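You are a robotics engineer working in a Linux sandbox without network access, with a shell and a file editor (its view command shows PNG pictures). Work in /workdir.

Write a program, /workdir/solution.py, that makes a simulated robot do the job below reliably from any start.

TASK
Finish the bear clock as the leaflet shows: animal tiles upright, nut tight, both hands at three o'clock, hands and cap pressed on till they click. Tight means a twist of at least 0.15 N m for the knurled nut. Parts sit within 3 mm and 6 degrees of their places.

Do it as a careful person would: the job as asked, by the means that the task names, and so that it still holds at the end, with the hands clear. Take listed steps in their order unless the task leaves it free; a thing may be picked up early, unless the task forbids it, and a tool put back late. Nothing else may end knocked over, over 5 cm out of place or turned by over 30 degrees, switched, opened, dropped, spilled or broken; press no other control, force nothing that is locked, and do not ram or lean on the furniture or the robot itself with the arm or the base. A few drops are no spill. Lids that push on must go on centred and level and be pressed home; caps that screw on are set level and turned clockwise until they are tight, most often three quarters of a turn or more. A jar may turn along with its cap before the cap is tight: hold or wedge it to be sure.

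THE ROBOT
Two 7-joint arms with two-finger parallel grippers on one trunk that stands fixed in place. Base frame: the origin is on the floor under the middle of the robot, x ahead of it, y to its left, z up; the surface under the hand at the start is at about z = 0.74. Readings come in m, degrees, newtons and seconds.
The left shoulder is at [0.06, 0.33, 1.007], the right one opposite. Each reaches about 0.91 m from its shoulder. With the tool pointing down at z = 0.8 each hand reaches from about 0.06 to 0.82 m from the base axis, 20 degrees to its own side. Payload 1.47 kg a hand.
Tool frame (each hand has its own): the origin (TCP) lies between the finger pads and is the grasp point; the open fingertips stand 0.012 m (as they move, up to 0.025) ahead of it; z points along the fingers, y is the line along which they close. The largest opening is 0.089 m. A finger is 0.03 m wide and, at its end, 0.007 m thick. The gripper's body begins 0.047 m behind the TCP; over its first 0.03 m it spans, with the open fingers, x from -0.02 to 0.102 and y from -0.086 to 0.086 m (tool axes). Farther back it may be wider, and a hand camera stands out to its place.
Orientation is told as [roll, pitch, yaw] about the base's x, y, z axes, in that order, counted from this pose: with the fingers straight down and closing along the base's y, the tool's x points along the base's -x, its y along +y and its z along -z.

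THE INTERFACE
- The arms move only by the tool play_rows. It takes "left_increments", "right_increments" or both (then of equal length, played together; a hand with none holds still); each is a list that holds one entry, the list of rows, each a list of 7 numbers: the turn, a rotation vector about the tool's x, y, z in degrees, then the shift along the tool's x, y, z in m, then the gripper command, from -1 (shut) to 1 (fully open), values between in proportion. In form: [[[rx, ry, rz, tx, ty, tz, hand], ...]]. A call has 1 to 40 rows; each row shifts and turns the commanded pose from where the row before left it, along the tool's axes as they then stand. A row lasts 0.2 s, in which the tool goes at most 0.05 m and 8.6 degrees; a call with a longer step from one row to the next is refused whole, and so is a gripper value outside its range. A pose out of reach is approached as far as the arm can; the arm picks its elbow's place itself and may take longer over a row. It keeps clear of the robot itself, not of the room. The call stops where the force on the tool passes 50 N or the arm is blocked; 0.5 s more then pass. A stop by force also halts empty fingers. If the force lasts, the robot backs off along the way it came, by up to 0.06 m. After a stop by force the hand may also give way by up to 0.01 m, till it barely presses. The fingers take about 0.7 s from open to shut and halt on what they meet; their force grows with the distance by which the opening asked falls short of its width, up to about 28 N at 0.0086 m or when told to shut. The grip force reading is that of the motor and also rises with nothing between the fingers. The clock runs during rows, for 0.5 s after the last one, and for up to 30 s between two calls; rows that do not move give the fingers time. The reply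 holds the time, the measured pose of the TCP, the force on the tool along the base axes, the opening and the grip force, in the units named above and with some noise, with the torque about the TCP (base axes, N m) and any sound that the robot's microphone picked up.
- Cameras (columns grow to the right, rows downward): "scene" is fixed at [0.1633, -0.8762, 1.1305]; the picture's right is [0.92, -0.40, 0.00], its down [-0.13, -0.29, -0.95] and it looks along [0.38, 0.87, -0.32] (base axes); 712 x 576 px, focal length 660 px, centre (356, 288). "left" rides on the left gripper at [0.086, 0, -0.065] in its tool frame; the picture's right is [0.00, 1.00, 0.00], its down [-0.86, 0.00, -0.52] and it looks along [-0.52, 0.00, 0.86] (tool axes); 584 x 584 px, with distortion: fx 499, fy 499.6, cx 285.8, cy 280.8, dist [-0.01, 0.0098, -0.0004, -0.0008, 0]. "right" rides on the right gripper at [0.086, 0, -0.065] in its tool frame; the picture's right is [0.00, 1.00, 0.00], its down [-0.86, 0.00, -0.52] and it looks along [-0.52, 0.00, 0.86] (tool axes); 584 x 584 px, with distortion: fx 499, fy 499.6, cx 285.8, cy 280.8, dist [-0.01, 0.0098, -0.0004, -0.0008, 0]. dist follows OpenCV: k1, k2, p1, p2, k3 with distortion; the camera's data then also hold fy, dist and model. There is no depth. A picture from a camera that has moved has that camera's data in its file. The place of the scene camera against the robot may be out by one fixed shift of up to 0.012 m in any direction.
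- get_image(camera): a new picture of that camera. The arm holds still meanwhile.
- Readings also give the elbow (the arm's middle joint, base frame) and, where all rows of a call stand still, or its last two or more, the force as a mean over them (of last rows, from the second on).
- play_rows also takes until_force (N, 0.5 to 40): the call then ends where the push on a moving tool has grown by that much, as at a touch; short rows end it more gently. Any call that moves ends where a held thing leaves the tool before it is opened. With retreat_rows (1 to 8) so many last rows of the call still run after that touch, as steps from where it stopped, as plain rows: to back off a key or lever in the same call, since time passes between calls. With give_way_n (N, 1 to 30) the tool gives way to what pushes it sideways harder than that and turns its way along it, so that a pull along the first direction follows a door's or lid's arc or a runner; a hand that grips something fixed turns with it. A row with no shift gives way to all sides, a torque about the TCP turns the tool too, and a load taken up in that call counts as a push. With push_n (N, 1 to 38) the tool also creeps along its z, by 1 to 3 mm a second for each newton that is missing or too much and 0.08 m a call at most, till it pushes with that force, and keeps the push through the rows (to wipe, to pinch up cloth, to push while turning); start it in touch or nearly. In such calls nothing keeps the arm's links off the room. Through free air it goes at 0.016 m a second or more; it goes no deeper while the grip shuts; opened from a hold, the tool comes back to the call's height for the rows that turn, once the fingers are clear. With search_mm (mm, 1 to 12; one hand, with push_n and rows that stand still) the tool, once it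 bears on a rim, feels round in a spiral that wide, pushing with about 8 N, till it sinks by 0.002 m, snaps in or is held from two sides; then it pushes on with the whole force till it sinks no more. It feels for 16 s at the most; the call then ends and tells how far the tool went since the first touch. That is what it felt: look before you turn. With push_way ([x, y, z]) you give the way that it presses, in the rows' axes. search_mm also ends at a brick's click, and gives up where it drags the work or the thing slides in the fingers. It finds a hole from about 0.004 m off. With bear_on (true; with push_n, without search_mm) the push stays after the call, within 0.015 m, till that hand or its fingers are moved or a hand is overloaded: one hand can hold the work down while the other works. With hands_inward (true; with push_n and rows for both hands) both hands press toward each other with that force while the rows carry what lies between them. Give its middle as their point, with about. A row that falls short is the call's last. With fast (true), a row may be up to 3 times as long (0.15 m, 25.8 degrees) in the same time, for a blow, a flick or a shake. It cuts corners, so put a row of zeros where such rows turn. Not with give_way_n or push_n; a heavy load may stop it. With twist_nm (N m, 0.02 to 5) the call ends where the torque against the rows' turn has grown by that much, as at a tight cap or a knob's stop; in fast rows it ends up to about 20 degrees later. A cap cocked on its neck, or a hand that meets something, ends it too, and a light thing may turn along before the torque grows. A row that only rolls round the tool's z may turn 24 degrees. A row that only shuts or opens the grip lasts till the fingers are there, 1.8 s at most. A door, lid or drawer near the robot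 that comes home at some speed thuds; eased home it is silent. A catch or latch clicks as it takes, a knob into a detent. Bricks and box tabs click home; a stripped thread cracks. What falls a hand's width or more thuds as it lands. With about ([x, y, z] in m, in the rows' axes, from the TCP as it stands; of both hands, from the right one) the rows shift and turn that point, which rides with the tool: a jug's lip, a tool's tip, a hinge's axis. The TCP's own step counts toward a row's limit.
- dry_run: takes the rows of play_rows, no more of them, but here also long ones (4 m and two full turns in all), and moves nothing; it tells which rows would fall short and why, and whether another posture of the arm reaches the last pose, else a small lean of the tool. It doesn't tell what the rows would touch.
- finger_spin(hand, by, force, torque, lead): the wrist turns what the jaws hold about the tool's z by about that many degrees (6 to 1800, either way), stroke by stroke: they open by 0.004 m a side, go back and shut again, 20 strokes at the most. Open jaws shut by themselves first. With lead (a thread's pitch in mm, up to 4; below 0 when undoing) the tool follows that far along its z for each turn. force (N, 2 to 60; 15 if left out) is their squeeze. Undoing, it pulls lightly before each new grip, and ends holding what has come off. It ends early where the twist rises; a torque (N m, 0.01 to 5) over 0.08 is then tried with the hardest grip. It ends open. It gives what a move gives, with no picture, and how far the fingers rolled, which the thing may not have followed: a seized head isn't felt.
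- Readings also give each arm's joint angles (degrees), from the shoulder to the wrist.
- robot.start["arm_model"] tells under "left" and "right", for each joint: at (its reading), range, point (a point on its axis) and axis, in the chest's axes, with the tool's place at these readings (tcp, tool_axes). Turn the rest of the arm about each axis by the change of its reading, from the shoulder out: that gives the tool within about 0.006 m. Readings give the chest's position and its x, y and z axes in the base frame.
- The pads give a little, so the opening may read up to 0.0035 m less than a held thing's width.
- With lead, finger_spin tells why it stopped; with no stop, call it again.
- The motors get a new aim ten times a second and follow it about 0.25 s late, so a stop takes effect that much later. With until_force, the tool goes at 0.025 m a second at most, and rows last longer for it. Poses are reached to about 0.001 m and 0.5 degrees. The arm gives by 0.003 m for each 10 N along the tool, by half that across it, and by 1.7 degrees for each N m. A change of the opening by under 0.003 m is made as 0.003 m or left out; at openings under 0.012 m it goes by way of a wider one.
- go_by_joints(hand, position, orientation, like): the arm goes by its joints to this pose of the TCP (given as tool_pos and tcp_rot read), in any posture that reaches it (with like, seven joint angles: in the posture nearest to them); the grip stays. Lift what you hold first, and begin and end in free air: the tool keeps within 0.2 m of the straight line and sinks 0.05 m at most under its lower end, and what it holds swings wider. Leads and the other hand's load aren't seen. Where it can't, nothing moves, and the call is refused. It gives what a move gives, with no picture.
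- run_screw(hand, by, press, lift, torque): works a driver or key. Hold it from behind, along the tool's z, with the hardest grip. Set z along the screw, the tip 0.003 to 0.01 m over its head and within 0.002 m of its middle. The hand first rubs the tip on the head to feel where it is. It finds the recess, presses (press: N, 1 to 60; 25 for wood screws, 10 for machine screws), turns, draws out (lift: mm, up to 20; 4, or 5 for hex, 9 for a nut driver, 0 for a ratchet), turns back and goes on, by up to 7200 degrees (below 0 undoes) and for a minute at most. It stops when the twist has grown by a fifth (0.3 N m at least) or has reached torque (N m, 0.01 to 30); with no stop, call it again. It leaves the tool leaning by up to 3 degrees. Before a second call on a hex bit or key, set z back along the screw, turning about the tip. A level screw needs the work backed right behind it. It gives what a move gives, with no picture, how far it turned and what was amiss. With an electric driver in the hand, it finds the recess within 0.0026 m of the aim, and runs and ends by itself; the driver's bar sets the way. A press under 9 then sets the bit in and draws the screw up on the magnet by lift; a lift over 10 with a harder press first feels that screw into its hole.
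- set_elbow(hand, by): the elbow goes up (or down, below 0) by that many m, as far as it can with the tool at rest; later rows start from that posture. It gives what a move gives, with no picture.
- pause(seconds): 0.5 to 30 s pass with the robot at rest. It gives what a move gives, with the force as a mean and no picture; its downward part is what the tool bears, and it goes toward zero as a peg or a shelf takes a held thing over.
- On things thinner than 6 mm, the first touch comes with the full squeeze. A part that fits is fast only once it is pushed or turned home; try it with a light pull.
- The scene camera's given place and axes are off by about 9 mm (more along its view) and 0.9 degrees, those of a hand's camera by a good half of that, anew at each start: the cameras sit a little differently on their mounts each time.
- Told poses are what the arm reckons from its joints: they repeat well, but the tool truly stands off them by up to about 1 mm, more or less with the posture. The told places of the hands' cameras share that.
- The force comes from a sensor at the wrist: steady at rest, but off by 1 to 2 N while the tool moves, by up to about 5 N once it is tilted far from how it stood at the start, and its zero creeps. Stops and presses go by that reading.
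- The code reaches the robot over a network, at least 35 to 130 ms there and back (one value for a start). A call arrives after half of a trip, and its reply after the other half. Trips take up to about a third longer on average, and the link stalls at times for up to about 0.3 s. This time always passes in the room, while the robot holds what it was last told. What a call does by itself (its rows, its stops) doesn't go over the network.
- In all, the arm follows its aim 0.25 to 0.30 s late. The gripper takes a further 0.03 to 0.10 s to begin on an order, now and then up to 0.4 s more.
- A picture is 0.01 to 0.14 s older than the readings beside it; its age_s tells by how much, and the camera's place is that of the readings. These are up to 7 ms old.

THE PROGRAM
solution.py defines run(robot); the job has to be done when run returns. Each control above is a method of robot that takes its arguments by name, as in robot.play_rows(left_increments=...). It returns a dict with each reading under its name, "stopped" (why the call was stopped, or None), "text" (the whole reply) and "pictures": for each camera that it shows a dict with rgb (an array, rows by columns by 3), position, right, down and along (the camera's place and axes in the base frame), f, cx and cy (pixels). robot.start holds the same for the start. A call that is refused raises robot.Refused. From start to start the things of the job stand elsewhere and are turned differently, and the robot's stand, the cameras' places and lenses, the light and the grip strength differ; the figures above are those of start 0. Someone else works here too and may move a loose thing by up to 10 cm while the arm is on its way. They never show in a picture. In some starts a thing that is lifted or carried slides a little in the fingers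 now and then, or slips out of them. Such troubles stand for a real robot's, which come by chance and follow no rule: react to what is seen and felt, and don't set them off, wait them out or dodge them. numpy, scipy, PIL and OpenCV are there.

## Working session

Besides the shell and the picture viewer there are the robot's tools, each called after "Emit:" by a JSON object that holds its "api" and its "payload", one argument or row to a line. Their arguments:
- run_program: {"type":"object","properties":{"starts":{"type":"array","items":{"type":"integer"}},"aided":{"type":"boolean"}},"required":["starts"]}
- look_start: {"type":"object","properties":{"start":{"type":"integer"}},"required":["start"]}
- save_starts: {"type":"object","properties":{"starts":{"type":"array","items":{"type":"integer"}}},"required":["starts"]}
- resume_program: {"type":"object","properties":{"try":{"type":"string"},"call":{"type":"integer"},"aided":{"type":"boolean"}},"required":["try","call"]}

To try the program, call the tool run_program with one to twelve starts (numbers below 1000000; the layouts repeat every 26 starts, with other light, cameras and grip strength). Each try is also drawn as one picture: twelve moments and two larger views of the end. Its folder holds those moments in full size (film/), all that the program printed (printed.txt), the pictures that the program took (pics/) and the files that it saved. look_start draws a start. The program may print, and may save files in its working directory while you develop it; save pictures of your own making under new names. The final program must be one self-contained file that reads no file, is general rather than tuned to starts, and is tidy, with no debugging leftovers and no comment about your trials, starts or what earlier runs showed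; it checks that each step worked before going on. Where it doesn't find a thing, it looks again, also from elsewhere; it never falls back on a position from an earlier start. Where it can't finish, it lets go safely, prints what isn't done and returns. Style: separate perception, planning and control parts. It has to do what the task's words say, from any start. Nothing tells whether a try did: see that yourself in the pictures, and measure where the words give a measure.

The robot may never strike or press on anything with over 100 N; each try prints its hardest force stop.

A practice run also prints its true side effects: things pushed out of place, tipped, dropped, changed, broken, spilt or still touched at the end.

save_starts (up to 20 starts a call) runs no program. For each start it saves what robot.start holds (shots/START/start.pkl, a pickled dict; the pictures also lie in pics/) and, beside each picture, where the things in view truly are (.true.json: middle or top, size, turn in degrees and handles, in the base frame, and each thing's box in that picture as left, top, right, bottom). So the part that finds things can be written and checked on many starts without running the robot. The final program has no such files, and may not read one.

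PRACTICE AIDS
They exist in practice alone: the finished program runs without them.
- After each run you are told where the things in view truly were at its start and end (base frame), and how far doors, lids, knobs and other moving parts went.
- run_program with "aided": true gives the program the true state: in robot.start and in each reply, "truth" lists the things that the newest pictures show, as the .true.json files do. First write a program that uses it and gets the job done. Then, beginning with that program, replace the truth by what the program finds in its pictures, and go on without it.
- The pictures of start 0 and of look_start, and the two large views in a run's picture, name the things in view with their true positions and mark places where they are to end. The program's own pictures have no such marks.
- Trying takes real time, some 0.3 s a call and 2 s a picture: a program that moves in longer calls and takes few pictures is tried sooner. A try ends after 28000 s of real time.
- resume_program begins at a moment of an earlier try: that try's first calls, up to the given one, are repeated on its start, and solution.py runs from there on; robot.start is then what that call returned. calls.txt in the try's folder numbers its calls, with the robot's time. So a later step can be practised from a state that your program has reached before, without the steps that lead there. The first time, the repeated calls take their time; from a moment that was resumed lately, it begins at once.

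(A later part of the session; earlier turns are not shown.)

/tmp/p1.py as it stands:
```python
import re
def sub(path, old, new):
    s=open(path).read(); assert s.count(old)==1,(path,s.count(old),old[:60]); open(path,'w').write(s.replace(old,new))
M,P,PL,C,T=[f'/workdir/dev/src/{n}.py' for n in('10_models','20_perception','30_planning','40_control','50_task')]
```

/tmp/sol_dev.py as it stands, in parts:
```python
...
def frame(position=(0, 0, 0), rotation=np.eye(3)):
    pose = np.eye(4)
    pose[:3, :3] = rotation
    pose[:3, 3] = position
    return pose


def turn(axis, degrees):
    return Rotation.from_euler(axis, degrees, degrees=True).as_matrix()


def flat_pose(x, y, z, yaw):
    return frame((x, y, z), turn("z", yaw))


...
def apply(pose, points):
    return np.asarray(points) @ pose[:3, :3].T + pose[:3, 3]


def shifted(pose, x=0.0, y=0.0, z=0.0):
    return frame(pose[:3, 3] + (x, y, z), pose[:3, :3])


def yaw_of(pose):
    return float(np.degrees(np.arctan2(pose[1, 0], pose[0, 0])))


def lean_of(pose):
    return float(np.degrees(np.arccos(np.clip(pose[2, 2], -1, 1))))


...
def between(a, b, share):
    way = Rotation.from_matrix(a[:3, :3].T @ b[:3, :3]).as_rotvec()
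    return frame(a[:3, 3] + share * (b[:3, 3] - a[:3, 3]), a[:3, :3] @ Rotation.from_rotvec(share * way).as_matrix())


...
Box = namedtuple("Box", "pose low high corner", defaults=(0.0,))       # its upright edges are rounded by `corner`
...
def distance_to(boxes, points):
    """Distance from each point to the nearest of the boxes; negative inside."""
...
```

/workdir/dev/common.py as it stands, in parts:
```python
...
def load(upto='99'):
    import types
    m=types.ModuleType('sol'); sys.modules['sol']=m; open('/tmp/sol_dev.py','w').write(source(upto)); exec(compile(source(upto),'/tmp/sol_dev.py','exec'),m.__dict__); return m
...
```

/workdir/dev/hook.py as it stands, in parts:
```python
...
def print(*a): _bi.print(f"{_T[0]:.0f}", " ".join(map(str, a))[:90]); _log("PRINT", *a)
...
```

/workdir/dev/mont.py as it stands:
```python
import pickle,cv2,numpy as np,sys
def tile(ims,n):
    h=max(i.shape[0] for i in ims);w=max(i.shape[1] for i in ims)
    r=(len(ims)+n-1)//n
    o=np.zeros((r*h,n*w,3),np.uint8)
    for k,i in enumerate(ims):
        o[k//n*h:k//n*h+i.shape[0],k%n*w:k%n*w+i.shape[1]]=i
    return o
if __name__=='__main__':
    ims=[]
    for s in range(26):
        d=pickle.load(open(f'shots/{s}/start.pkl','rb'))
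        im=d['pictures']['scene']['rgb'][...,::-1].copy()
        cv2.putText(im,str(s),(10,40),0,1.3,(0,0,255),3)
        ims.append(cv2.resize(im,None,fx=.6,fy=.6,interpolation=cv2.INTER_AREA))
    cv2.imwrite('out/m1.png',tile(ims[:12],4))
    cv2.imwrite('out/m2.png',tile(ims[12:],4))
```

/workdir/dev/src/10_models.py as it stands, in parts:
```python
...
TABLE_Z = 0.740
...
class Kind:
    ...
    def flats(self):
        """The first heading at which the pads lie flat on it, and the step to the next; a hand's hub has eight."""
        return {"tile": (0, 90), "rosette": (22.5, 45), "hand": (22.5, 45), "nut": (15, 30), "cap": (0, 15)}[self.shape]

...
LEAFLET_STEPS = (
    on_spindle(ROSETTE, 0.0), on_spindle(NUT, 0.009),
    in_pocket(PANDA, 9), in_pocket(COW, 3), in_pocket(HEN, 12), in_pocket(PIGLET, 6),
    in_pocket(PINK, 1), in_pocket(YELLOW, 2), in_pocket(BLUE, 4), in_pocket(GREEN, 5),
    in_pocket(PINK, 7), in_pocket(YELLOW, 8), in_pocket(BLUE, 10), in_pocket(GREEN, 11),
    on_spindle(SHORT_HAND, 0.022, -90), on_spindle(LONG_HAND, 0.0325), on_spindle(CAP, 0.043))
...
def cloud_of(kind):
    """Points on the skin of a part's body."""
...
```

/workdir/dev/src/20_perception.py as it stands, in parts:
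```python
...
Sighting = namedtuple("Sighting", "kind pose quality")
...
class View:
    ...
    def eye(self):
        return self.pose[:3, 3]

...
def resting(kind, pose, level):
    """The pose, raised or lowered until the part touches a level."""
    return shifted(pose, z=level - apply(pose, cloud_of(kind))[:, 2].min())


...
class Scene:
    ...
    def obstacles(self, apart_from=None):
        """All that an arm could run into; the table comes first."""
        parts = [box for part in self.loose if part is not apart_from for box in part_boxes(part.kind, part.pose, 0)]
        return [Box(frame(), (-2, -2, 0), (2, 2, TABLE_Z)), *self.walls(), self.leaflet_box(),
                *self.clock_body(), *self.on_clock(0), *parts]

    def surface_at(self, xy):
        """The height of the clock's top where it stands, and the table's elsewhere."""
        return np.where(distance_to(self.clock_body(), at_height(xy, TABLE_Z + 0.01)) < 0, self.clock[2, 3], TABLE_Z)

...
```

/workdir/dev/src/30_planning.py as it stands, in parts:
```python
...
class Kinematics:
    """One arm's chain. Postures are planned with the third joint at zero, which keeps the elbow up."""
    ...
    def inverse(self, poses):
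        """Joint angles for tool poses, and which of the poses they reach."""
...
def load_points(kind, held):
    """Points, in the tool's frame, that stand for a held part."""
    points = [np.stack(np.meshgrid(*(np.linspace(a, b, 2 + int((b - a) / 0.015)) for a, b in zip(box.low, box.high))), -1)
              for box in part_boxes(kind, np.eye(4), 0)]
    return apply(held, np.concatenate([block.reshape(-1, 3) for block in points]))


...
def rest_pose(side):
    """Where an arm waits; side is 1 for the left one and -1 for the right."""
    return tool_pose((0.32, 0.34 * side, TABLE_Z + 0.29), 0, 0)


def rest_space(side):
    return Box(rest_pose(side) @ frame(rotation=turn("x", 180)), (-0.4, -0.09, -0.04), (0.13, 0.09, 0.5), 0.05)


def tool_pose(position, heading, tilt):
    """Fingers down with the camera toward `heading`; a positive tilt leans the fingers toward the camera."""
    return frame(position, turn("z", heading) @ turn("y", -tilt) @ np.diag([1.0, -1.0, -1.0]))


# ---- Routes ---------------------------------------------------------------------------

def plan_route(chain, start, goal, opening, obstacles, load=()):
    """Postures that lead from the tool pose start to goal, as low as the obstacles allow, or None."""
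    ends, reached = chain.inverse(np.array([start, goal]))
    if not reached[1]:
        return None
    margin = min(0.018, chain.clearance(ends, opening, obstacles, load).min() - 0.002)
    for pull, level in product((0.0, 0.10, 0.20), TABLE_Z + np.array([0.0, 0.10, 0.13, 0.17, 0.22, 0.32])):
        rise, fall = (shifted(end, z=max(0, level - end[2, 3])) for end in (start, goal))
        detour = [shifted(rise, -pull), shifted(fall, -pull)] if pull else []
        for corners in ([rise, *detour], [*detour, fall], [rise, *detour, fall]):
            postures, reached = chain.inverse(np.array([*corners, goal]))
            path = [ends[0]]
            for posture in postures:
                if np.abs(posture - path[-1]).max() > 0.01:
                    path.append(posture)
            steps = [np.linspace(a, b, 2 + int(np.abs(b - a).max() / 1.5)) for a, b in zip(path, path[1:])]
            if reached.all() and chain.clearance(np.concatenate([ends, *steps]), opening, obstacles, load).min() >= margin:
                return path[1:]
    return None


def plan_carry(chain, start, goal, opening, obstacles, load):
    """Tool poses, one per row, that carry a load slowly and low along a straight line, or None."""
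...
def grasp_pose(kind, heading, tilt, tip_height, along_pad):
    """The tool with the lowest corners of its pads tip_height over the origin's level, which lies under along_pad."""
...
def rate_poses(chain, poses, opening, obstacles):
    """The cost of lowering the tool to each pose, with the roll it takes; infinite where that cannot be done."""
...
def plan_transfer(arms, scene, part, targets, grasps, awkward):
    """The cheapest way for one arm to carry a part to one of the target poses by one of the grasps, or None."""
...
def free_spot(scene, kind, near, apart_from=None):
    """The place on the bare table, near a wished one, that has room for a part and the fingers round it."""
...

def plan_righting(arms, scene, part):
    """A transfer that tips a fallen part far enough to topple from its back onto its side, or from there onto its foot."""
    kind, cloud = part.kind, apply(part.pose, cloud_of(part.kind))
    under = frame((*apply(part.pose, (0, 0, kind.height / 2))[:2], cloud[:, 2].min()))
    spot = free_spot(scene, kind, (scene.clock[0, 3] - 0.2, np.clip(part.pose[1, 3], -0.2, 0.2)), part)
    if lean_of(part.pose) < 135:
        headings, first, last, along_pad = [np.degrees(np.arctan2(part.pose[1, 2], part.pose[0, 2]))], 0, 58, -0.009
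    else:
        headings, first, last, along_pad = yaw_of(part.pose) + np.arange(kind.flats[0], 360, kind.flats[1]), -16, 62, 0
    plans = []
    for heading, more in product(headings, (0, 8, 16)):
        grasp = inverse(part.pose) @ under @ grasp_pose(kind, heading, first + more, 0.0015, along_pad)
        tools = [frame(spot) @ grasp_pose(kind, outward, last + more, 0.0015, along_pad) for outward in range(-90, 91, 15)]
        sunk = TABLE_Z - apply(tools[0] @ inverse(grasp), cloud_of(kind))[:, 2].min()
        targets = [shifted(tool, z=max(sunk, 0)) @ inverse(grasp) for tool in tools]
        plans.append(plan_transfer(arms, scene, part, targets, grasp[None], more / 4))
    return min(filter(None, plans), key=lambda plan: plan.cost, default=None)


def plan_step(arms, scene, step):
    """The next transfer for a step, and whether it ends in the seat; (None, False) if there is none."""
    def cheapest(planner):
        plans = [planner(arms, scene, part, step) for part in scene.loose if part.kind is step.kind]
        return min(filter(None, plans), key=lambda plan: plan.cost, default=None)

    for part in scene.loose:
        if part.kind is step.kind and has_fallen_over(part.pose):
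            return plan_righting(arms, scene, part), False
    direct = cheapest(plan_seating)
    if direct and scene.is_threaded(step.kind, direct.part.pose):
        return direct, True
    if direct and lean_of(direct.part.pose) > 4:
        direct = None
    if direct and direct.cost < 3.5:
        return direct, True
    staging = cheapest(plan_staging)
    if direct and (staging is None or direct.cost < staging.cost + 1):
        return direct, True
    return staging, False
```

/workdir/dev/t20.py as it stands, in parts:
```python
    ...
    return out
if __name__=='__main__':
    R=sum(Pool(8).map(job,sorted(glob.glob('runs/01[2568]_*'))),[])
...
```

Emit:
{"api": "run_program", "payload": {
  "starts": [3,14]
}}

```text
start 3: the program ran to its end; ended at 191 s after 111 calls; force stops 0; side effects: none; picture: runs/020_start3/film.png
truly, at the start (base frame, m): cow hour tile middle [0.502, 0.13, 0.747], turned -157.0 degrees; flower tile middle [0.503, -0.276, 0.747], turned 141.0 degrees; flower tile middle [0.372, 0.091, 0.747], turned 180.0 degrees; hen hour tile middle [0.575, -0.352, 0.747], turned 163.0 degrees; flower tile middle [0.668, 0.137, 0.747], turned -8.0 degrees; piglet hour tile middle [0.644, -0.217, 0.747], turned -172.0 degrees; flower tile middle [0.564, 0.136, 0.747], turned -153.0 degrees; flower tile middle [0.621, -0.288, 0.747], turned -79.0 degrees; panda hour tile middle [0.728, 0.172, 0.747], turned 101.0 degrees; flower tile middle [0.804, -0.242, 0.747], turned -41.0 degrees; flower tile middle [0.762, 0.253, 0.747], turned -67.0 degrees; flower tile middle [0.709, -0.249, 0.747], turned -97.0 degrees; rosette middle [0.627, 0.398, 0.744], turned -64.0 degrees; knurled nut middle [0.579, 0.269,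 0.746], turned 91.0 degrees; short clock hand middle [0.437, -0.374, 0.745], turned -61.0 degrees; long clock hand middle [0.678, -0.486, 0.745], turned 156.0 degrees
truly, at the end (base frame, m): cow hour tile middle [0.439, 0.119, 0.754], turned -105.0 degrees; flower tile middle [0.503, -0.276, 0.747], turned 141.0 degrees; flower tile middle [0.372, 0.091, 0.747], turned 180.0 degrees; hen hour tile middle [0.575, -0.352, 0.747], turned 163.0 degrees; flower tile middle [0.403, 0.177, 0.747], turned -8.0 degrees; piglet hour tile middle [0.644, -0.217, 0.747], turned -172.0 degrees; flower tile middle [0.564, 0.136, 0.747], turned -153.0 degrees; flower tile middle [0.621, -0.288, 0.747], turned -79.0 degrees; panda hour tile middle [0.728, 0.172, 0.747], turned 101.0 degrees; flower tile middle [0.804, -0.242, 0.747], turned -41.0 degrees; flower tile middle [0.8, 0.201, 0.747], turned -62.0 degrees; flower tile middle [0.709, -0.249, 0.747], turned -97.0 degrees; rosette middle [0.627, 0.398, 0.744], turned -64.0 degrees; knurled nut middle [0.433, -0.046, 0.752], turned -43.0 degrees; short clock hand middle [0.437, -0.374, 0.745], turned -61.0 degrees; long clock hand middle [0.678, -0.486, 0.745], turned 156.0 degrees
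51 hen tile no plan
62 blue flower tile it no longer lies as it did
180 yellow flower tile there is no clear way for the right arm
191 Not done: rosette, knurled nut, panda tile, cow tile, hen tile, piglet tile, pink flower t
sim time 190.9 calls 111

start 14: the program ran to its end; ended at 147 s after 83 calls; force stops 0; side effects: none; picture: runs/020_start14/film.png
truly, at the start (base frame, m): cow hour tile middle [0.482, 0.13, 0.747], turned -75.0 degrees; flower tile middle [0.439, -0.08, 0.747], turned -41.0 degrees; flower tile middle [0.453, 0.24, 0.747], turned -63.0 degrees; hen hour tile middle [0.484, -0.255, 0.747], turned -160.0 degrees; flower tile middle [0.568, 0.161, 0.747], turned 151.0 degrees; piglet hour tile middle [0.544, -0.231, 0.747], turned -80.0 degrees; flower tile middle [0.613, 0.25, 0.747], turned 168.0 degrees; flower tile middle [0.634, -0.276, 0.747], turned -68.0 degrees; panda hour tile middle [0.639, 0.154, 0.747], turned -161.0 degrees; flower tile middle [0.686, -0.212, 0.747], turned -22.0 degrees; flower tile middle [0.725, 0.149, 0.747], turned -88.0 degrees; flower tile middle [0.747, -0.3, 0.747], turned 179.0 degrees; rosette middle [0.628, 0.401, 0.744], turned 8.0 degrees; knurled nut middle [0.703, 0.283, 0.746], turned -33.0 degrees; short clock hand middle [0.489, -0.39, 0.745], turned -71.0 degrees; long clock hand middle [0.562, -0.384, 0.745], turned 127.0 degrees
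truly, at the end (base frame, m): cow hour tile middle [0.434, 0.128, 0.747], turned -75.0 degrees; flower tile middle [0.439, -0.08, 0.747], turned -41.0 degrees; flower tile middle [0.453, 0.24, 0.747], turned -63.0 degrees; hen hour tile middle [0.484, -0.255, 0.747], turned -160.0 degrees; flower tile middle [0.569, 0.16, 0.747], turned 151.0 degrees; piglet hour tile middle [0.544, -0.231, 0.747], turned -80.0 degrees; flower tile middle [0.613, 0.25, 0.747], turned 168.0 degrees; flower tile middle [0.634, -0.276, 0.747], turned -68.0 degrees; panda hour tile middle [0.639, 0.154, 0.747], turned -161.0 degrees; flower tile middle [0.686, -0.212, 0.747], turned -22.0 degrees; flower tile middle [0.77, 0.223, 0.747], turned -91.0 degrees; flower tile middle [0.747, -0.3, 0.747], turned 179.0 degrees; rosette middle [0.628, 0.401, 0.744], turned 8.0 degrees; knurled nut middle [0.432, -0.005, 0.752], turned -30.0 degrees; short clock hand middle [0.489, -0.39, 0.745], turned -71.0 degrees; long clock hand middle [0.562, -0.384, 0.745], turned 127.0 degrees
57 hen tile no plan
74 blue flower tile the fingers closed to 0 mm
108 cap no plan
121 cow tile there is no clear way for the right arm
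142 yellow flower tile there is no clear way for the right arm
147 Not done: rosette, knurled nut, panda tile, cow tile, hen tile, piglet tile, pink flower t
sim time 147.0 calls 83
```

```bash
cd /workdir && for s in 3 14; do grep -E "TIPPED|PRINT|held|BY JOINTS" runs/020_start$s/log.txt | cut -c1-140; done; grep -B8 "no clear way" runs/020_start14/log.txt | cut -c1-170 | tail -9; cat > dev/t26.py <<'EOF'
from common import *
S=load('30'); SC=pickle.load(open('out/scenes.pkl','rb')); d=SC[3]
ch=S.Kinematics(d['model']['left'],S.frame(d['chest'][0],np.array(d['chest'][1]).T))
print(np.array(d['model']['left']['range']).tolist())
table=[S.Box(S.frame(),(-2,-2,0),(2,2,S.TABLE_Z))]
for tilt in (50,58,66):
  print('tilt',tilt)
  for x in (.36,.44,.52,.6,.7):
    row=[]
    for y in (-.1,0,.1,.2,.3,.4):
        hs=np.arange(-120,121,15)
        P=np.array([S.frame((x,y,S.TABLE_Z))@S.grasp_pose(S.HEN,h,tilt,.0015,0) for h in hs])
        c,_=S.rate_poses(ch,P,.04,table)
        row.append(f'{c.min():4.1f}@{hs[c.argmin()]:4d}')
    print(x,row)
EOF
python dev/t26.py
```

```text
  51.0 PRINT hen tile no plan
  62.5 PRINT blue flower tile it no longer lies as it did
  78.8    held knurled nut [ 0.15  0.39  0.16  0.18 -0.01 -8.09] q0.87 0.0s
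  84.4 TIPPED knurled nut [ 0.44 -0.04  0.75] [-0.69 -0.69  0.21] 1.8707682710814342
 116.0    held cap [-0.46  0.56 -0.38 -0.05 -0.05 -0.  ] q1.00 0.0s
 121.5 TIPPED cap [0.37 0.02 0.75] [-0.49 -0.85  0.21] 2.503191875197598
 146.7    BY JOINTS
 151.9    held cow tile [ 1.49  0.1   0.19 -0.01 -0.5   0.19] q0.54 0.2s
 157.6 TIPPED cow tile [0.45 0.12 0.75] [-0.94  0.25  0.21] 1.078217007972134
 178.5    BY JOINTS
 179.8 PRINT yellow flower tile there is no clear way for the right arm
 185.3    held yellow flower tile [ 0.9   0.26  0.1  -0.02 -0.15 -0.08] q0.73 0.3s
 190.9 PRINT Not done: rosette, knurled nut, panda tile, cow tile, hen tile, piglet tile, pink flower tile, yellow flower tile, blue flower 
  57.3 PRINT hen tile no plan
  74.4 PRINT blue flower tile the fingers closed to 0 mm
  89.7    held knurled nut [-1.   -0.71  0.71  0.45  0.22  0.13] q0.80 0.0s
  94.9 TIPPED knurled nut [0.44 0.   0.75] [-0.49 -0.85  0.21] 2.1177321242674165
 108.1 PRINT cap no plan
 120.1    BY JOINTS
 121.4 PRINT cow tile there is no clear way for the right arm
 124.7    held cow tile [-0.71 -0.49  0.04  0.06 -0.13  0.37] q0.67 0.2s
 140.5    BY JOINTS
 141.8 PRINT yellow flower tile there is no clear way for the right arm
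 141.8    BY JOINTS
 147.0 PRINT Not done: rosette, knurled nut, panda tile, cow tile, hen tile, piglet tile, pink flower tile, yellow flower tile, blue flower 
 136.1 #75 r go_by_   [560.9 163.7 814.4] F [0.2, -0.1, -0.7] Mz 0.0 w 0.04 J [ 48  55   1  61 -19  62 -93]  
 136.1 #76 picture 24 right pose-aim [-0.08 -0.14  0.08  0.18 -0.2  -0.05]
 136.1    parts 0.7s ['yello 566.8 162.0 61 q0.96']
 137.9 #77 r play_r 2  [560.8 164.4 786.5] F [0.3, 0.4, -0.8] Mz -0.01 w 0.04 J [ 48  58   1  61 -20  60 -92]  
 139.5 #78 r play_r 4 {'until_force': 5} [561.  165.5 770. ] F [0.4, 0.4, -0.6] Mz -0.01 w 0.04 J [ 48  59   1  61 -20  58 -92]  
 140.5 #79 r play_r 1  [560.8 165.6 769.7] F [0.1, 0.2, -0.4] Mz 0.0 w 0.0288 J [ 48  59   1  61 -20  58 -92]  
 140.5    BY JOINTS
 141.8 #80 r play_r 3  [561.  165.3 829.9] F [0.1, 0.4, -0.5] Mz -0.01 w 0.0288 J [ 48  54   2  60 -20  64 -93]  
 141.8 PRINT yellow flower tile there is no clear way for the right arm
[[-175.0, 175.0], [-116.0, 118.0], [-175.0, 175.0], [-3.0, 181.0], [-175.0, 175.0], [-95.0, 178.0], [-175.0, 175.0]]
tilt 50
0.36 [' 0.6@  30', ' 0.9@  30', ' 1.2@-120', ' inf@-120', ' inf@-120', ' inf@-120']
0.44 [' 0.4@  30', ' 0.6@-120', ' 0.9@  45', ' 1.1@  60', ' 1.1@  75', ' 1.1@  90']
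0.52 [' 0.2@-120', ' 0.4@  45', ' 0.6@-105', ' 0.8@  60', ' 0.8@  75', ' 0.8@  90']
0.6 [' 0.1@-120', ' 0.2@  45', ' 0.4@-105', ' 0.5@ -90', ' 0.5@  75', ' 0.5@ -75']
0.7 [' 0.0@ -90', ' 0.0@  45', ' 0.1@  60', ' 0.1@  75', ' 0.2@  90', ' 0.2@ -75']
tilt 58
0.36 [' 0.7@  45', ' 1.1@  45', ' inf@-120', ' inf@-120', ' inf@-120', ' inf@-120']
0.44 [' 0.5@  60', ' 0.8@  60', ' 1.1@  60', ' inf@-120', ' inf@-120', ' inf@-120']
0.52 [' 0.3@  45', ' 0.5@  75', ' 0.8@-120', ' 0.9@  75', ' 1.0@  90', ' 1.0@ 105']
0.6 [' 0.1@-120', ' 0.2@  60', ' 0.4@  75', ' 0.6@-120', ' 0.6@  90', ' 0.6@ -90']
0.7 [' 0.1@ -90', ' 0.1@  45', ' 0.1@  60', ' 0.2@  75', ' 0.2@  90', ' 0.2@  90']
tilt 66
0.36 [' inf@-120', ' inf@-120', ' inf@-120', ' inf@-120', ' inf@-120', ' inf@-120']
0.44 [' inf@-120', ' inf@-120', ' inf@-120', ' inf@-120', ' inf@-120', ' inf@-120']
0.52 [' inf@-120', ' inf@-120', ' inf@-120', ' inf@-120', ' inf@-120', ' inf@-120']
0.6 [' inf@-120', ' inf@-120', ' inf@-120', ' inf@-120', ' inf@-120', ' inf@-120']
0.7 [' inf@-120', ' inf@-120', ' inf@-120', ' inf@-120', ' inf@-120', ' inf@-120']
```

```bash
cd /workdir && cat > /tmp/e.py <<'EOF'
exec(open('/tmp/p1.py').read())
s=open(PL).read()
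a=s.index('def plan_righting'); b=s.index('def plan_step')
s=s[:a]+'''def plan_righting(arms, scene, part):
    """A transfer that tips a fallen part far enough to topple from its face onto its side, or from there onto its foot."""
    kind, cloud = part.kind, apply(part.pose, cloud_of(part.kind))
    under = frame((*apply(part.pose, (0, 0, kind.height / 2))[:2], cloud[:, 2].min()))
    spots = [free_spot(scene, kind, scene.middle + near, part) for near in product((-0.2, -0.05), (-0.22, 0.22))]
    if lean_of(part.pose) < 135:
        headings, along_pad = [np.degrees(np.arctan2(part.pose[1, 2], part.pose[0, 2]))], -0.009
        tilts = ((0, 56), (-10, 48), (8, 61))
    else:
        headings, along_pad = yaw_of(part.pose) + np.arange(kind.flats[0], 360, kind.flats[1]), 0.0
        tilts = ((-17, 61),)
    for first, last in tilts:
        plans = []
        for heading in headings:
            grasp = inverse(part.pose) @ under @ grasp_pose(kind, heading, first, 0.0015, along_pad)
            targets = [frame(spot) @ grasp_pose(kind, outward, last, 0.0015, along_pad) @ inverse(grasp)
                       for spot, outward in product(spots, range(-90, 91, 15))]
            targets = [max(target, resting(kind, target, TABLE_Z), key=lambda pose: pose[2, 3]) for target in targets]
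            plans.append(plan_transfer(arms, scene, part, targets, grasp[None], 0))
        if any(plans):
            return min(filter(None, plans), key=lambda plan: plan.cost)
    return None


'''+s[b:]
open(PL,'w').write(s)
EOF
python /tmp/e.py; cat > dev/t27.py <<'EOF'
from common import *
S=load('30'); SC=pickle.load(open('out/scenes.pkl','rb'))
class A: pass
def setup(s):
    d=SC[s]; arms=[]
    for h in('left','right'):
        a=A(); a.name=h; a.chain=S.Kinematics(d['model'][h],S.frame(d['chest'][0],np.array(d['chest'][1]).T)); a.keep_out=S.rest_space(-1 if h=='left' else 1); a.rest=S.rest_pose(1 if h=='left' else -1); arms.append(a)
    L=d['leaflet'] if s not in(14,17) else d['clock']@S.flat_pose(.185,.07,-.03,0)
    return arms,S.Scene(d['clock'],d['clock'][:2,3],L,[S.Sighting(getattr(S,n),p,1) for n,p in d['parts']])
def routes(plan,sc,z=.02):
    kind=plan.part.kind; ld=S.load_points(kind,S.inverse(plan.grasp)); ob=[*sc.obstacles(plan.part),plan.arm.keep_out]; ch=plan.arm.chain
    a,b=plan.part.pose@plan.grasp,S.shifted(plan.target@plan.grasp,z=z)
    t=''
    if S.plan_route(ch,plan.arm.rest,S.shifted(a,z=S.HOVER),.04,ob) is None: t+='NOAPPROACH '
    if S.plan_carry(ch,a,b,kind.width,ob,ld) is None:
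        t+='joints ' if S.plan_route(ch,S.shifted(a,z=.06),b,kind.width,ob,ld) else 'NOCARRY '
    if S.plan_route(ch,S.shifted(b,z=S.HOVER-z),plan.arm.rest,.089,ob) is None: t+='NOBACK '
    return t
if __name__=='__main__':
  rng=np.random.default_rng(int(sys.argv[1])); from collections import Counter; cnt=Counter()
  for n in range(int(sys.argv[2])):
    s=rng.integers(26); arms,sc=setup(s)
    k=rng.integers(len(sc.loose)); part=sc.loose[k]
    if part.kind.shape in('hand','rosette'): continue
    order=[st.kind for st in S.LEAFLET_STEPS]
    sc.loose=[p for p in sc.loose if order.index(p.kind)>=order.index(part.kind) and p is not part]
    pitch=rng.choice([90,90,180])
    for _ in range(50):
        xy=part.pose[:2,3]+(sc.clock[:2,3]-part.pose[:2,3])*rng.uniform(0,.8)+rng.normal(0,.015,2)
        pose=S.resting(part.kind,S.flat_pose(*xy,0,rng.uniform(0,360))@S.frame(rotation=S.turn('y',pitch)@S.turn('z',part.kind.flats[0])),float(sc.surface_at(xy)))
        if S.distance_to(sc.obstacles()[1:],S.apply(pose,S.cloud_of(part.kind))+(0,0,.001)).min()>0: break
    part=part._replace(pose=pose); sc.loose.append(part)
    t=time.time(); plan=S.plan_righting(arms,sc,part)
    r='NOPLAN' if plan is None else routes(plan,sc) or 'ok'
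    cnt[r,int(pitch)]+=1
    if r not in('ok','joints '): print(s,part.kind.name,pitch,xy-sc.middle,round(np.degrees(np.arctan2(pose[1,2],pose[0,2]))),r,plan and (plan.arm.name,plan.target[:2,3],round(plan.cost,1)),'room %.3f'%S.distance_to(sc.obstacles(part)[1:],pose[None,:3,3])[0],f'{time.time()-t:.1f}s',flush=True)
  print(cnt)
EOF
export OMP_NUM_THREADS=1; python dev/t27.py 1 60 > /tmp/a & python dev/t27.py 2 60 > /tmp/b; wait; cat /tmp/a /tmp/b | cut -c1-170
```

```text
15 cow tile 180 [-0.08  0.06] -114 NOCARRY NOBACK  ('right', array([0.38, 0.21]), np.float64(1.5)) room 0.015 2.3s
4 hen tile 180 [-0.17 -0.19] -50 joints NOBACK  ('left', array([ 0.63, -0.17]), np.float64(0.8)) room 0.064 1.4s
8 cow tile 90 [-0.09  0.13] -59 NOPLAN None room 0.025 0.1s
19 green flower tile 90 [0.17 0.21] 64 NOPLAN None room 0.044 0.1s
0 knurled nut 90 [0.03 0.16] -48 NOPLAN None room 0.024 0.1s
14 blue flower tile 180 [ 0.03 -0.06] -145 NOCARRY NOBACK  ('right', array([0.55, 0.16]), np.float64(1.4)) room 0.015 1.7s
20 blue flower tile 180 [-0.11 -0.11] -57 NOPLAN None room 0.019 0.1s
10 knurled nut 90 [0.05 0.22] -179 NOPLAN None room 0.025 0.1s
19 blue flower tile 90 [0.11 0.22] -75 NOPLAN None room 0.096 0.0s
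21 hen tile 90 [-0.08 -0.24] 57 NOPLAN None room 0.022 0.1s
4 blue flower tile 90 [ 0.14 -0.21] 149 NOPLAN None room 0.062 0.1s
0 piglet tile 180 [-0.07 -0.19] -133 NOCARRY NOBACK  ('left', array([ 0.54, -0.21]), np.float64(1.2)) room 0.053 1.9s
Counter({('ok', 90): 25, ('ok', 180): 10, ('NOPLAN', 90): 7, ('NOCARRY NOBACK ', 180): 3, ('joints ', 90): 2, ('joints NOBACK ', 180): 1, ('NOPLAN', 180): 1})
11 blue flower tile 90 [-0.09  0.12] -39 NOPLAN None room 0.022 0.1s
17 green flower tile 180 [-0.02 -0.09] 164 NOCARRY NOBACK  ('left', array([ 0.56, -0.27]), np.float64(1.4)) room 0.015 1.8s
15 cow tile 90 [-0.05  0.03] -75 NOCARRY  ('right', array([0.54, 0.24]), np.float64(1.3)) room 0.014 1.2s
16 pink flower tile 90 [0.08 0.14] 169 NOPLAN None room 0.023 0.1s
5 green flower tile 90 [0.05 0.16] -24 NOPLAN None room 0.029 0.1s
21 blue flower tile 180 [-0.06 -0.19] -64 NOCARRY NOBACK  ('left', array([ 0.57, -0.21]), np.float64(1.1)) room 0.066 2.0s
6 yellow flower tile 90 [0.05 0.16] -96 NOPLAN None room 0.035 0.1s
13 pink flower tile 180 [-0.11 -0.19] 65 NOPLAN None room 0.018 0.1s
11 green flower tile 90 [ 0.04 -0.16] 126 NOPLAN None room 0.027 0.1s
23 pink flower tile 90 [-0.03 -0.17] 25 NOPLAN None room 0.035 0.1s
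Counter({('ok', 90): 29, ('ok', 180): 12, ('NOPLAN', 90): 6, ('NOCARRY NOBACK ', 180): 2, ('joints ', 180): 1, ('NOCARRY ', 90): 1, ('NOPLAN', 180): 1})
```

```bash
cd /workdir && cat > dev/t28.py <<'EOF'
from t27 import *
rng=np.random.default_rng(int(sys.argv[1])); from collections import Counter; cnt=Counter()
for n in range(int(sys.argv[2])):
    s=rng.integers(26); arms,sc=setup(s); k=rng.integers(17); st=S.LEAFLET_STEPS[k]
    for e in S.LEAFLET_STEPS[:k]:
        c=[p for p in sc.loose if p.kind is e.kind]
        if c: sc.loose=[p for p in sc.loose if p is not c[0]]
        sc.done.append(e)
    c=[p for p in sc.loose if p.kind is st.kind]
    if not c: continue
    part=c[0]; sc.loose=[p for p in sc.loose if p.kind is not st.kind]; mode=rng.choice(['move','slip'])
    for _ in range(200):
        goal=(sc.clock@st.seat)[:2,3]
        if mode=='slip': xy=part.pose[:2,3]+(goal-part.pose[:2,3])*rng.uniform(0,1)+rng.normal(0,.01,2); yaw=rng.uniform(0,360)
        else: a=rng.uniform(0,6.3); xy=part.pose[:2,3]+rng.uniform(.03,.1)*np.array([np.cos(a),np.sin(a)]); yaw=S.yaw_of(part.pose)
        pose=S.flat_pose(*xy,float(sc.surface_at(xy)) if mode=='slip' else S.TABLE_Z,yaw)
        if S.distance_to(sc.obstacles()[1:],S.apply(pose,S.load_points(part.kind,np.eye(4)))+(0,0,.001)).min()>(0 if mode=='slip' else .003): break
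    part=part._replace(pose=pose); sc.loose.append(part)
    t=time.time(); plan,final=S.plan_step(arms,sc,st)
    r='NOPLAN' if plan is None else routes(plan,sc,.055 if final and st.kind.shape!='tile' else .02) or 'ok'
    cnt[r,str(mode)]+=1
    if r not in('ok','joints '): print(s,mode,part.kind.name,xy,xy-sc.middle,'z %.2f'%pose[2,3],r,plan and (plan.arm.name,plan.target[:2,3],round(plan.cost,1)),'room %.3f'%S.distance_to(sc.obstacles(part)[1:],pose[None,:3,3]+(0,0,.012))[0],f'{time.time()-t:.1f}s',flush=True)
print(cnt)
EOF
export OMP_NUM_THREADS=1; python dev/t28.py 1 150 > /tmp/a & python dev/t28.py 2 150 > /tmp/b; wait; cat /tmp/a /tmp/b | cut -c1-170
```

```text
14 slip yellow flower tile [ 0.65 -0.21] [ 0.04 -0.15] z 0.74 NOPLAN None room 0.018 1.1s
10 move panda tile [0.95 0.27] [0.3  0.19] z 0.74 NOPLAN None room 0.075 2.1s
13 slip cap [0.76 0.03] [0.08 0.13] z 0.74 NOPLAN None room 0.016 0.8s
Counter({('ok', 'slip'): 79, ('ok', 'move'): 66, ('NOPLAN', 'slip'): 2, ('joints ', 'move'): 1, ('NOPLAN', 'move'): 1})
19 slip green flower tile [ 0.74 -0.23] [ 0.06 -0.14] z 0.74 NOPLAN None room 0.021 1.0s
Counter({('ok', 'move'): 83, ('ok', 'slip'): 62, ('NOPLAN', 'slip'): 1})
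```

```bash
cd /workdir && cat > /tmp/e.py <<'EOF'
exec(open('/tmp/p1.py').read())
sub(PL,'''    for pull, level in product((0.0, 0.10, 0.20), TABLE_Z + np.array([0.0, 0.10, 0.13, 0.17, 0.22, 0.32])):
        rise, fall = (shifted(end, z=max(0, level - end[2, 3])) for end in (start, goal))
''','''    levels = TABLE_Z + np.array([0.0, 0.10, 0.13, 0.17, 0.22, 0.32])
    for tilt, pull, level in product((1.0, 0.4), (0.0, 0.10, 0.20), levels):
        rise, fall = (shifted(between(untilted(end), end, tilt), z=max(0, level - end[2, 3])) for end in (start, goal))
''')
sub(PL,'''# ---- Routes ----''','''def untilted(tool):
    return tool_pose(tool[:3, 3], np.degrees(np.arctan2(tool[0, 1], -tool[1, 1])), 0)


# ---- Routes ----''')
sub(PL,'''((0, 56), (-10, 48), (8, 61))''','''((0, 56), (-10, 48), (10, 61), (20, 61))''')
EOF
python /tmp/e.py; export OMP_NUM_THREADS=1; python dev/t27.py 1 60 > /tmp/a & python dev/t27.py 2 60 > /tmp/b; wait; cat /tmp/a /tmp/b | grep -v NOPLAN.None | cut -c1-200
```

```text
15 cow tile 180 [-0.08  0.06] -114 NOCARRY NOBACK  ('right', array([0.38, 0.21]), np.float64(1.5)) room 0.015 3.6s
4 hen tile 180 [-0.17 -0.19] -50 joints NOBACK  ('left', array([ 0.63, -0.17]), np.float64(0.8)) room 0.064 2.0s
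14 blue flower tile 180 [ 0.03 -0.06] -145 NOCARRY NOBACK  ('right', array([0.55, 0.16]), np.float64(1.4)) room 0.015 3.0s
0 piglet tile 180 [-0.07 -0.19] -133 NOCARRY NOBACK  ('left', array([ 0.54, -0.21]), np.float64(1.2)) room 0.053 3.3s
Counter({('ok', 90): 26, ('ok', 180): 10, ('NOPLAN', 90): 6, ('NOCARRY NOBACK ', 180): 3, ('joints ', 90): 2, ('joints NOBACK ', 180): 1, ('NOPLAN', 180): 1})
17 green flower tile 180 [-0.02 -0.09] 164 NOCARRY NOBACK  ('left', array([ 0.56, -0.27]), np.float64(1.4)) room 0.015 3.0s
15 cow tile 90 [-0.05  0.03] -75 NOCARRY  ('right', array([0.54, 0.24]), np.float64(1.3)) room 0.014 2.0s
21 blue flower tile 180 [-0.06 -0.19] -64 NOCARRY NOBACK  ('left', array([ 0.57, -0.21]), np.float64(1.1)) room 0.066 3.5s
6 yellow flower tile 90 [0.05 0.16] -96 NOCARRY NOBACK  ('left', array([ 0.57, -0.11]), np.float64(3.9)) room 0.035 3.6s
Counter({('ok', 90): 29, ('ok', 180): 12, ('NOPLAN', 90): 5, ('NOCARRY NOBACK ', 180): 2, ('joints ', 180): 1, ('NOCARRY ', 90): 1, ('NOCARRY NOBACK ', 90): 1, ('NOPLAN', 180): 1})
```

```bash
cd /workdir && cat > /tmp/e.py <<'EOF'
exec(open('/tmp/p1.py').read())
sub(PL,'''    spots = [free_spot(scene, kind, scene.middle + near, part) for near in product((-0.2, -0.05), (-0.22, 0.22))]
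''','')
sub(PL,'''        for heading in headings:
''','''        for arm, heading in product(arms, headings):
            spots = [free_spot(scene, kind, (ahead, 0.7 * arm.rest[1, 3]), part) for ahead in (0.52, 0.62, 0.72)]
''')
sub(PL,'''plans.append(plan_transfer(arms, scene, part, targets, grasp[None], 0))''','''plans.append(plan_transfer([arm], scene, part, targets, grasp[None], 0))''')
EOF
python /tmp/e.py; export OMP_NUM_THREADS=1; python dev/t27.py 1 60 > /tmp/a & python dev/t27.py 2 60 > /tmp/b; wait; cat /tmp/a /tmp/b | cut -c1-200
```

```text
8 cow tile 90 [-0.09  0.13] -59 NOPLAN None room 0.025 0.2s
19 green flower tile 90 [0.17 0.21] 64 NOPLAN None room 0.044 0.1s
0 knurled nut 90 [0.03 0.16] -48 NOPLAN None room 0.024 0.2s
20 blue flower tile 180 [-0.11 -0.11] -57 NOPLAN None room 0.019 0.2s
10 knurled nut 90 [0.05 0.22] -179 NOPLAN None room 0.025 0.2s
21 hen tile 90 [-0.08 -0.24] 57 NOPLAN None room 0.022 0.2s
4 blue flower tile 90 [ 0.14 -0.21] 149 NOPLAN None room 0.062 0.1s
Counter({('ok', 90): 28, ('ok', 180): 14, ('NOPLAN', 90): 6, ('NOPLAN', 180): 1})
11 blue flower tile 90 [-0.09  0.12] -39 NOPLAN None room 0.022 0.2s
16 pink flower tile 90 [0.08 0.14] 169 NOPLAN None room 0.023 0.1s
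5 green flower tile 90 [0.05 0.16] -24 NOPLAN None room 0.029 0.1s
13 pink flower tile 180 [-0.11 -0.19] 65 NOPLAN None room 0.018 0.2s
11 green flower tile 90 [ 0.04 -0.16] 126 NOPLAN None room 0.027 0.1s
23 pink flower tile 90 [-0.03 -0.17] 25 NOPLAN None room 0.035 0.2s
Counter({('ok', 90): 31, ('ok', 180): 14, ('NOPLAN', 90): 5, ('joints ', 180): 1, ('NOPLAN', 180): 1})
```

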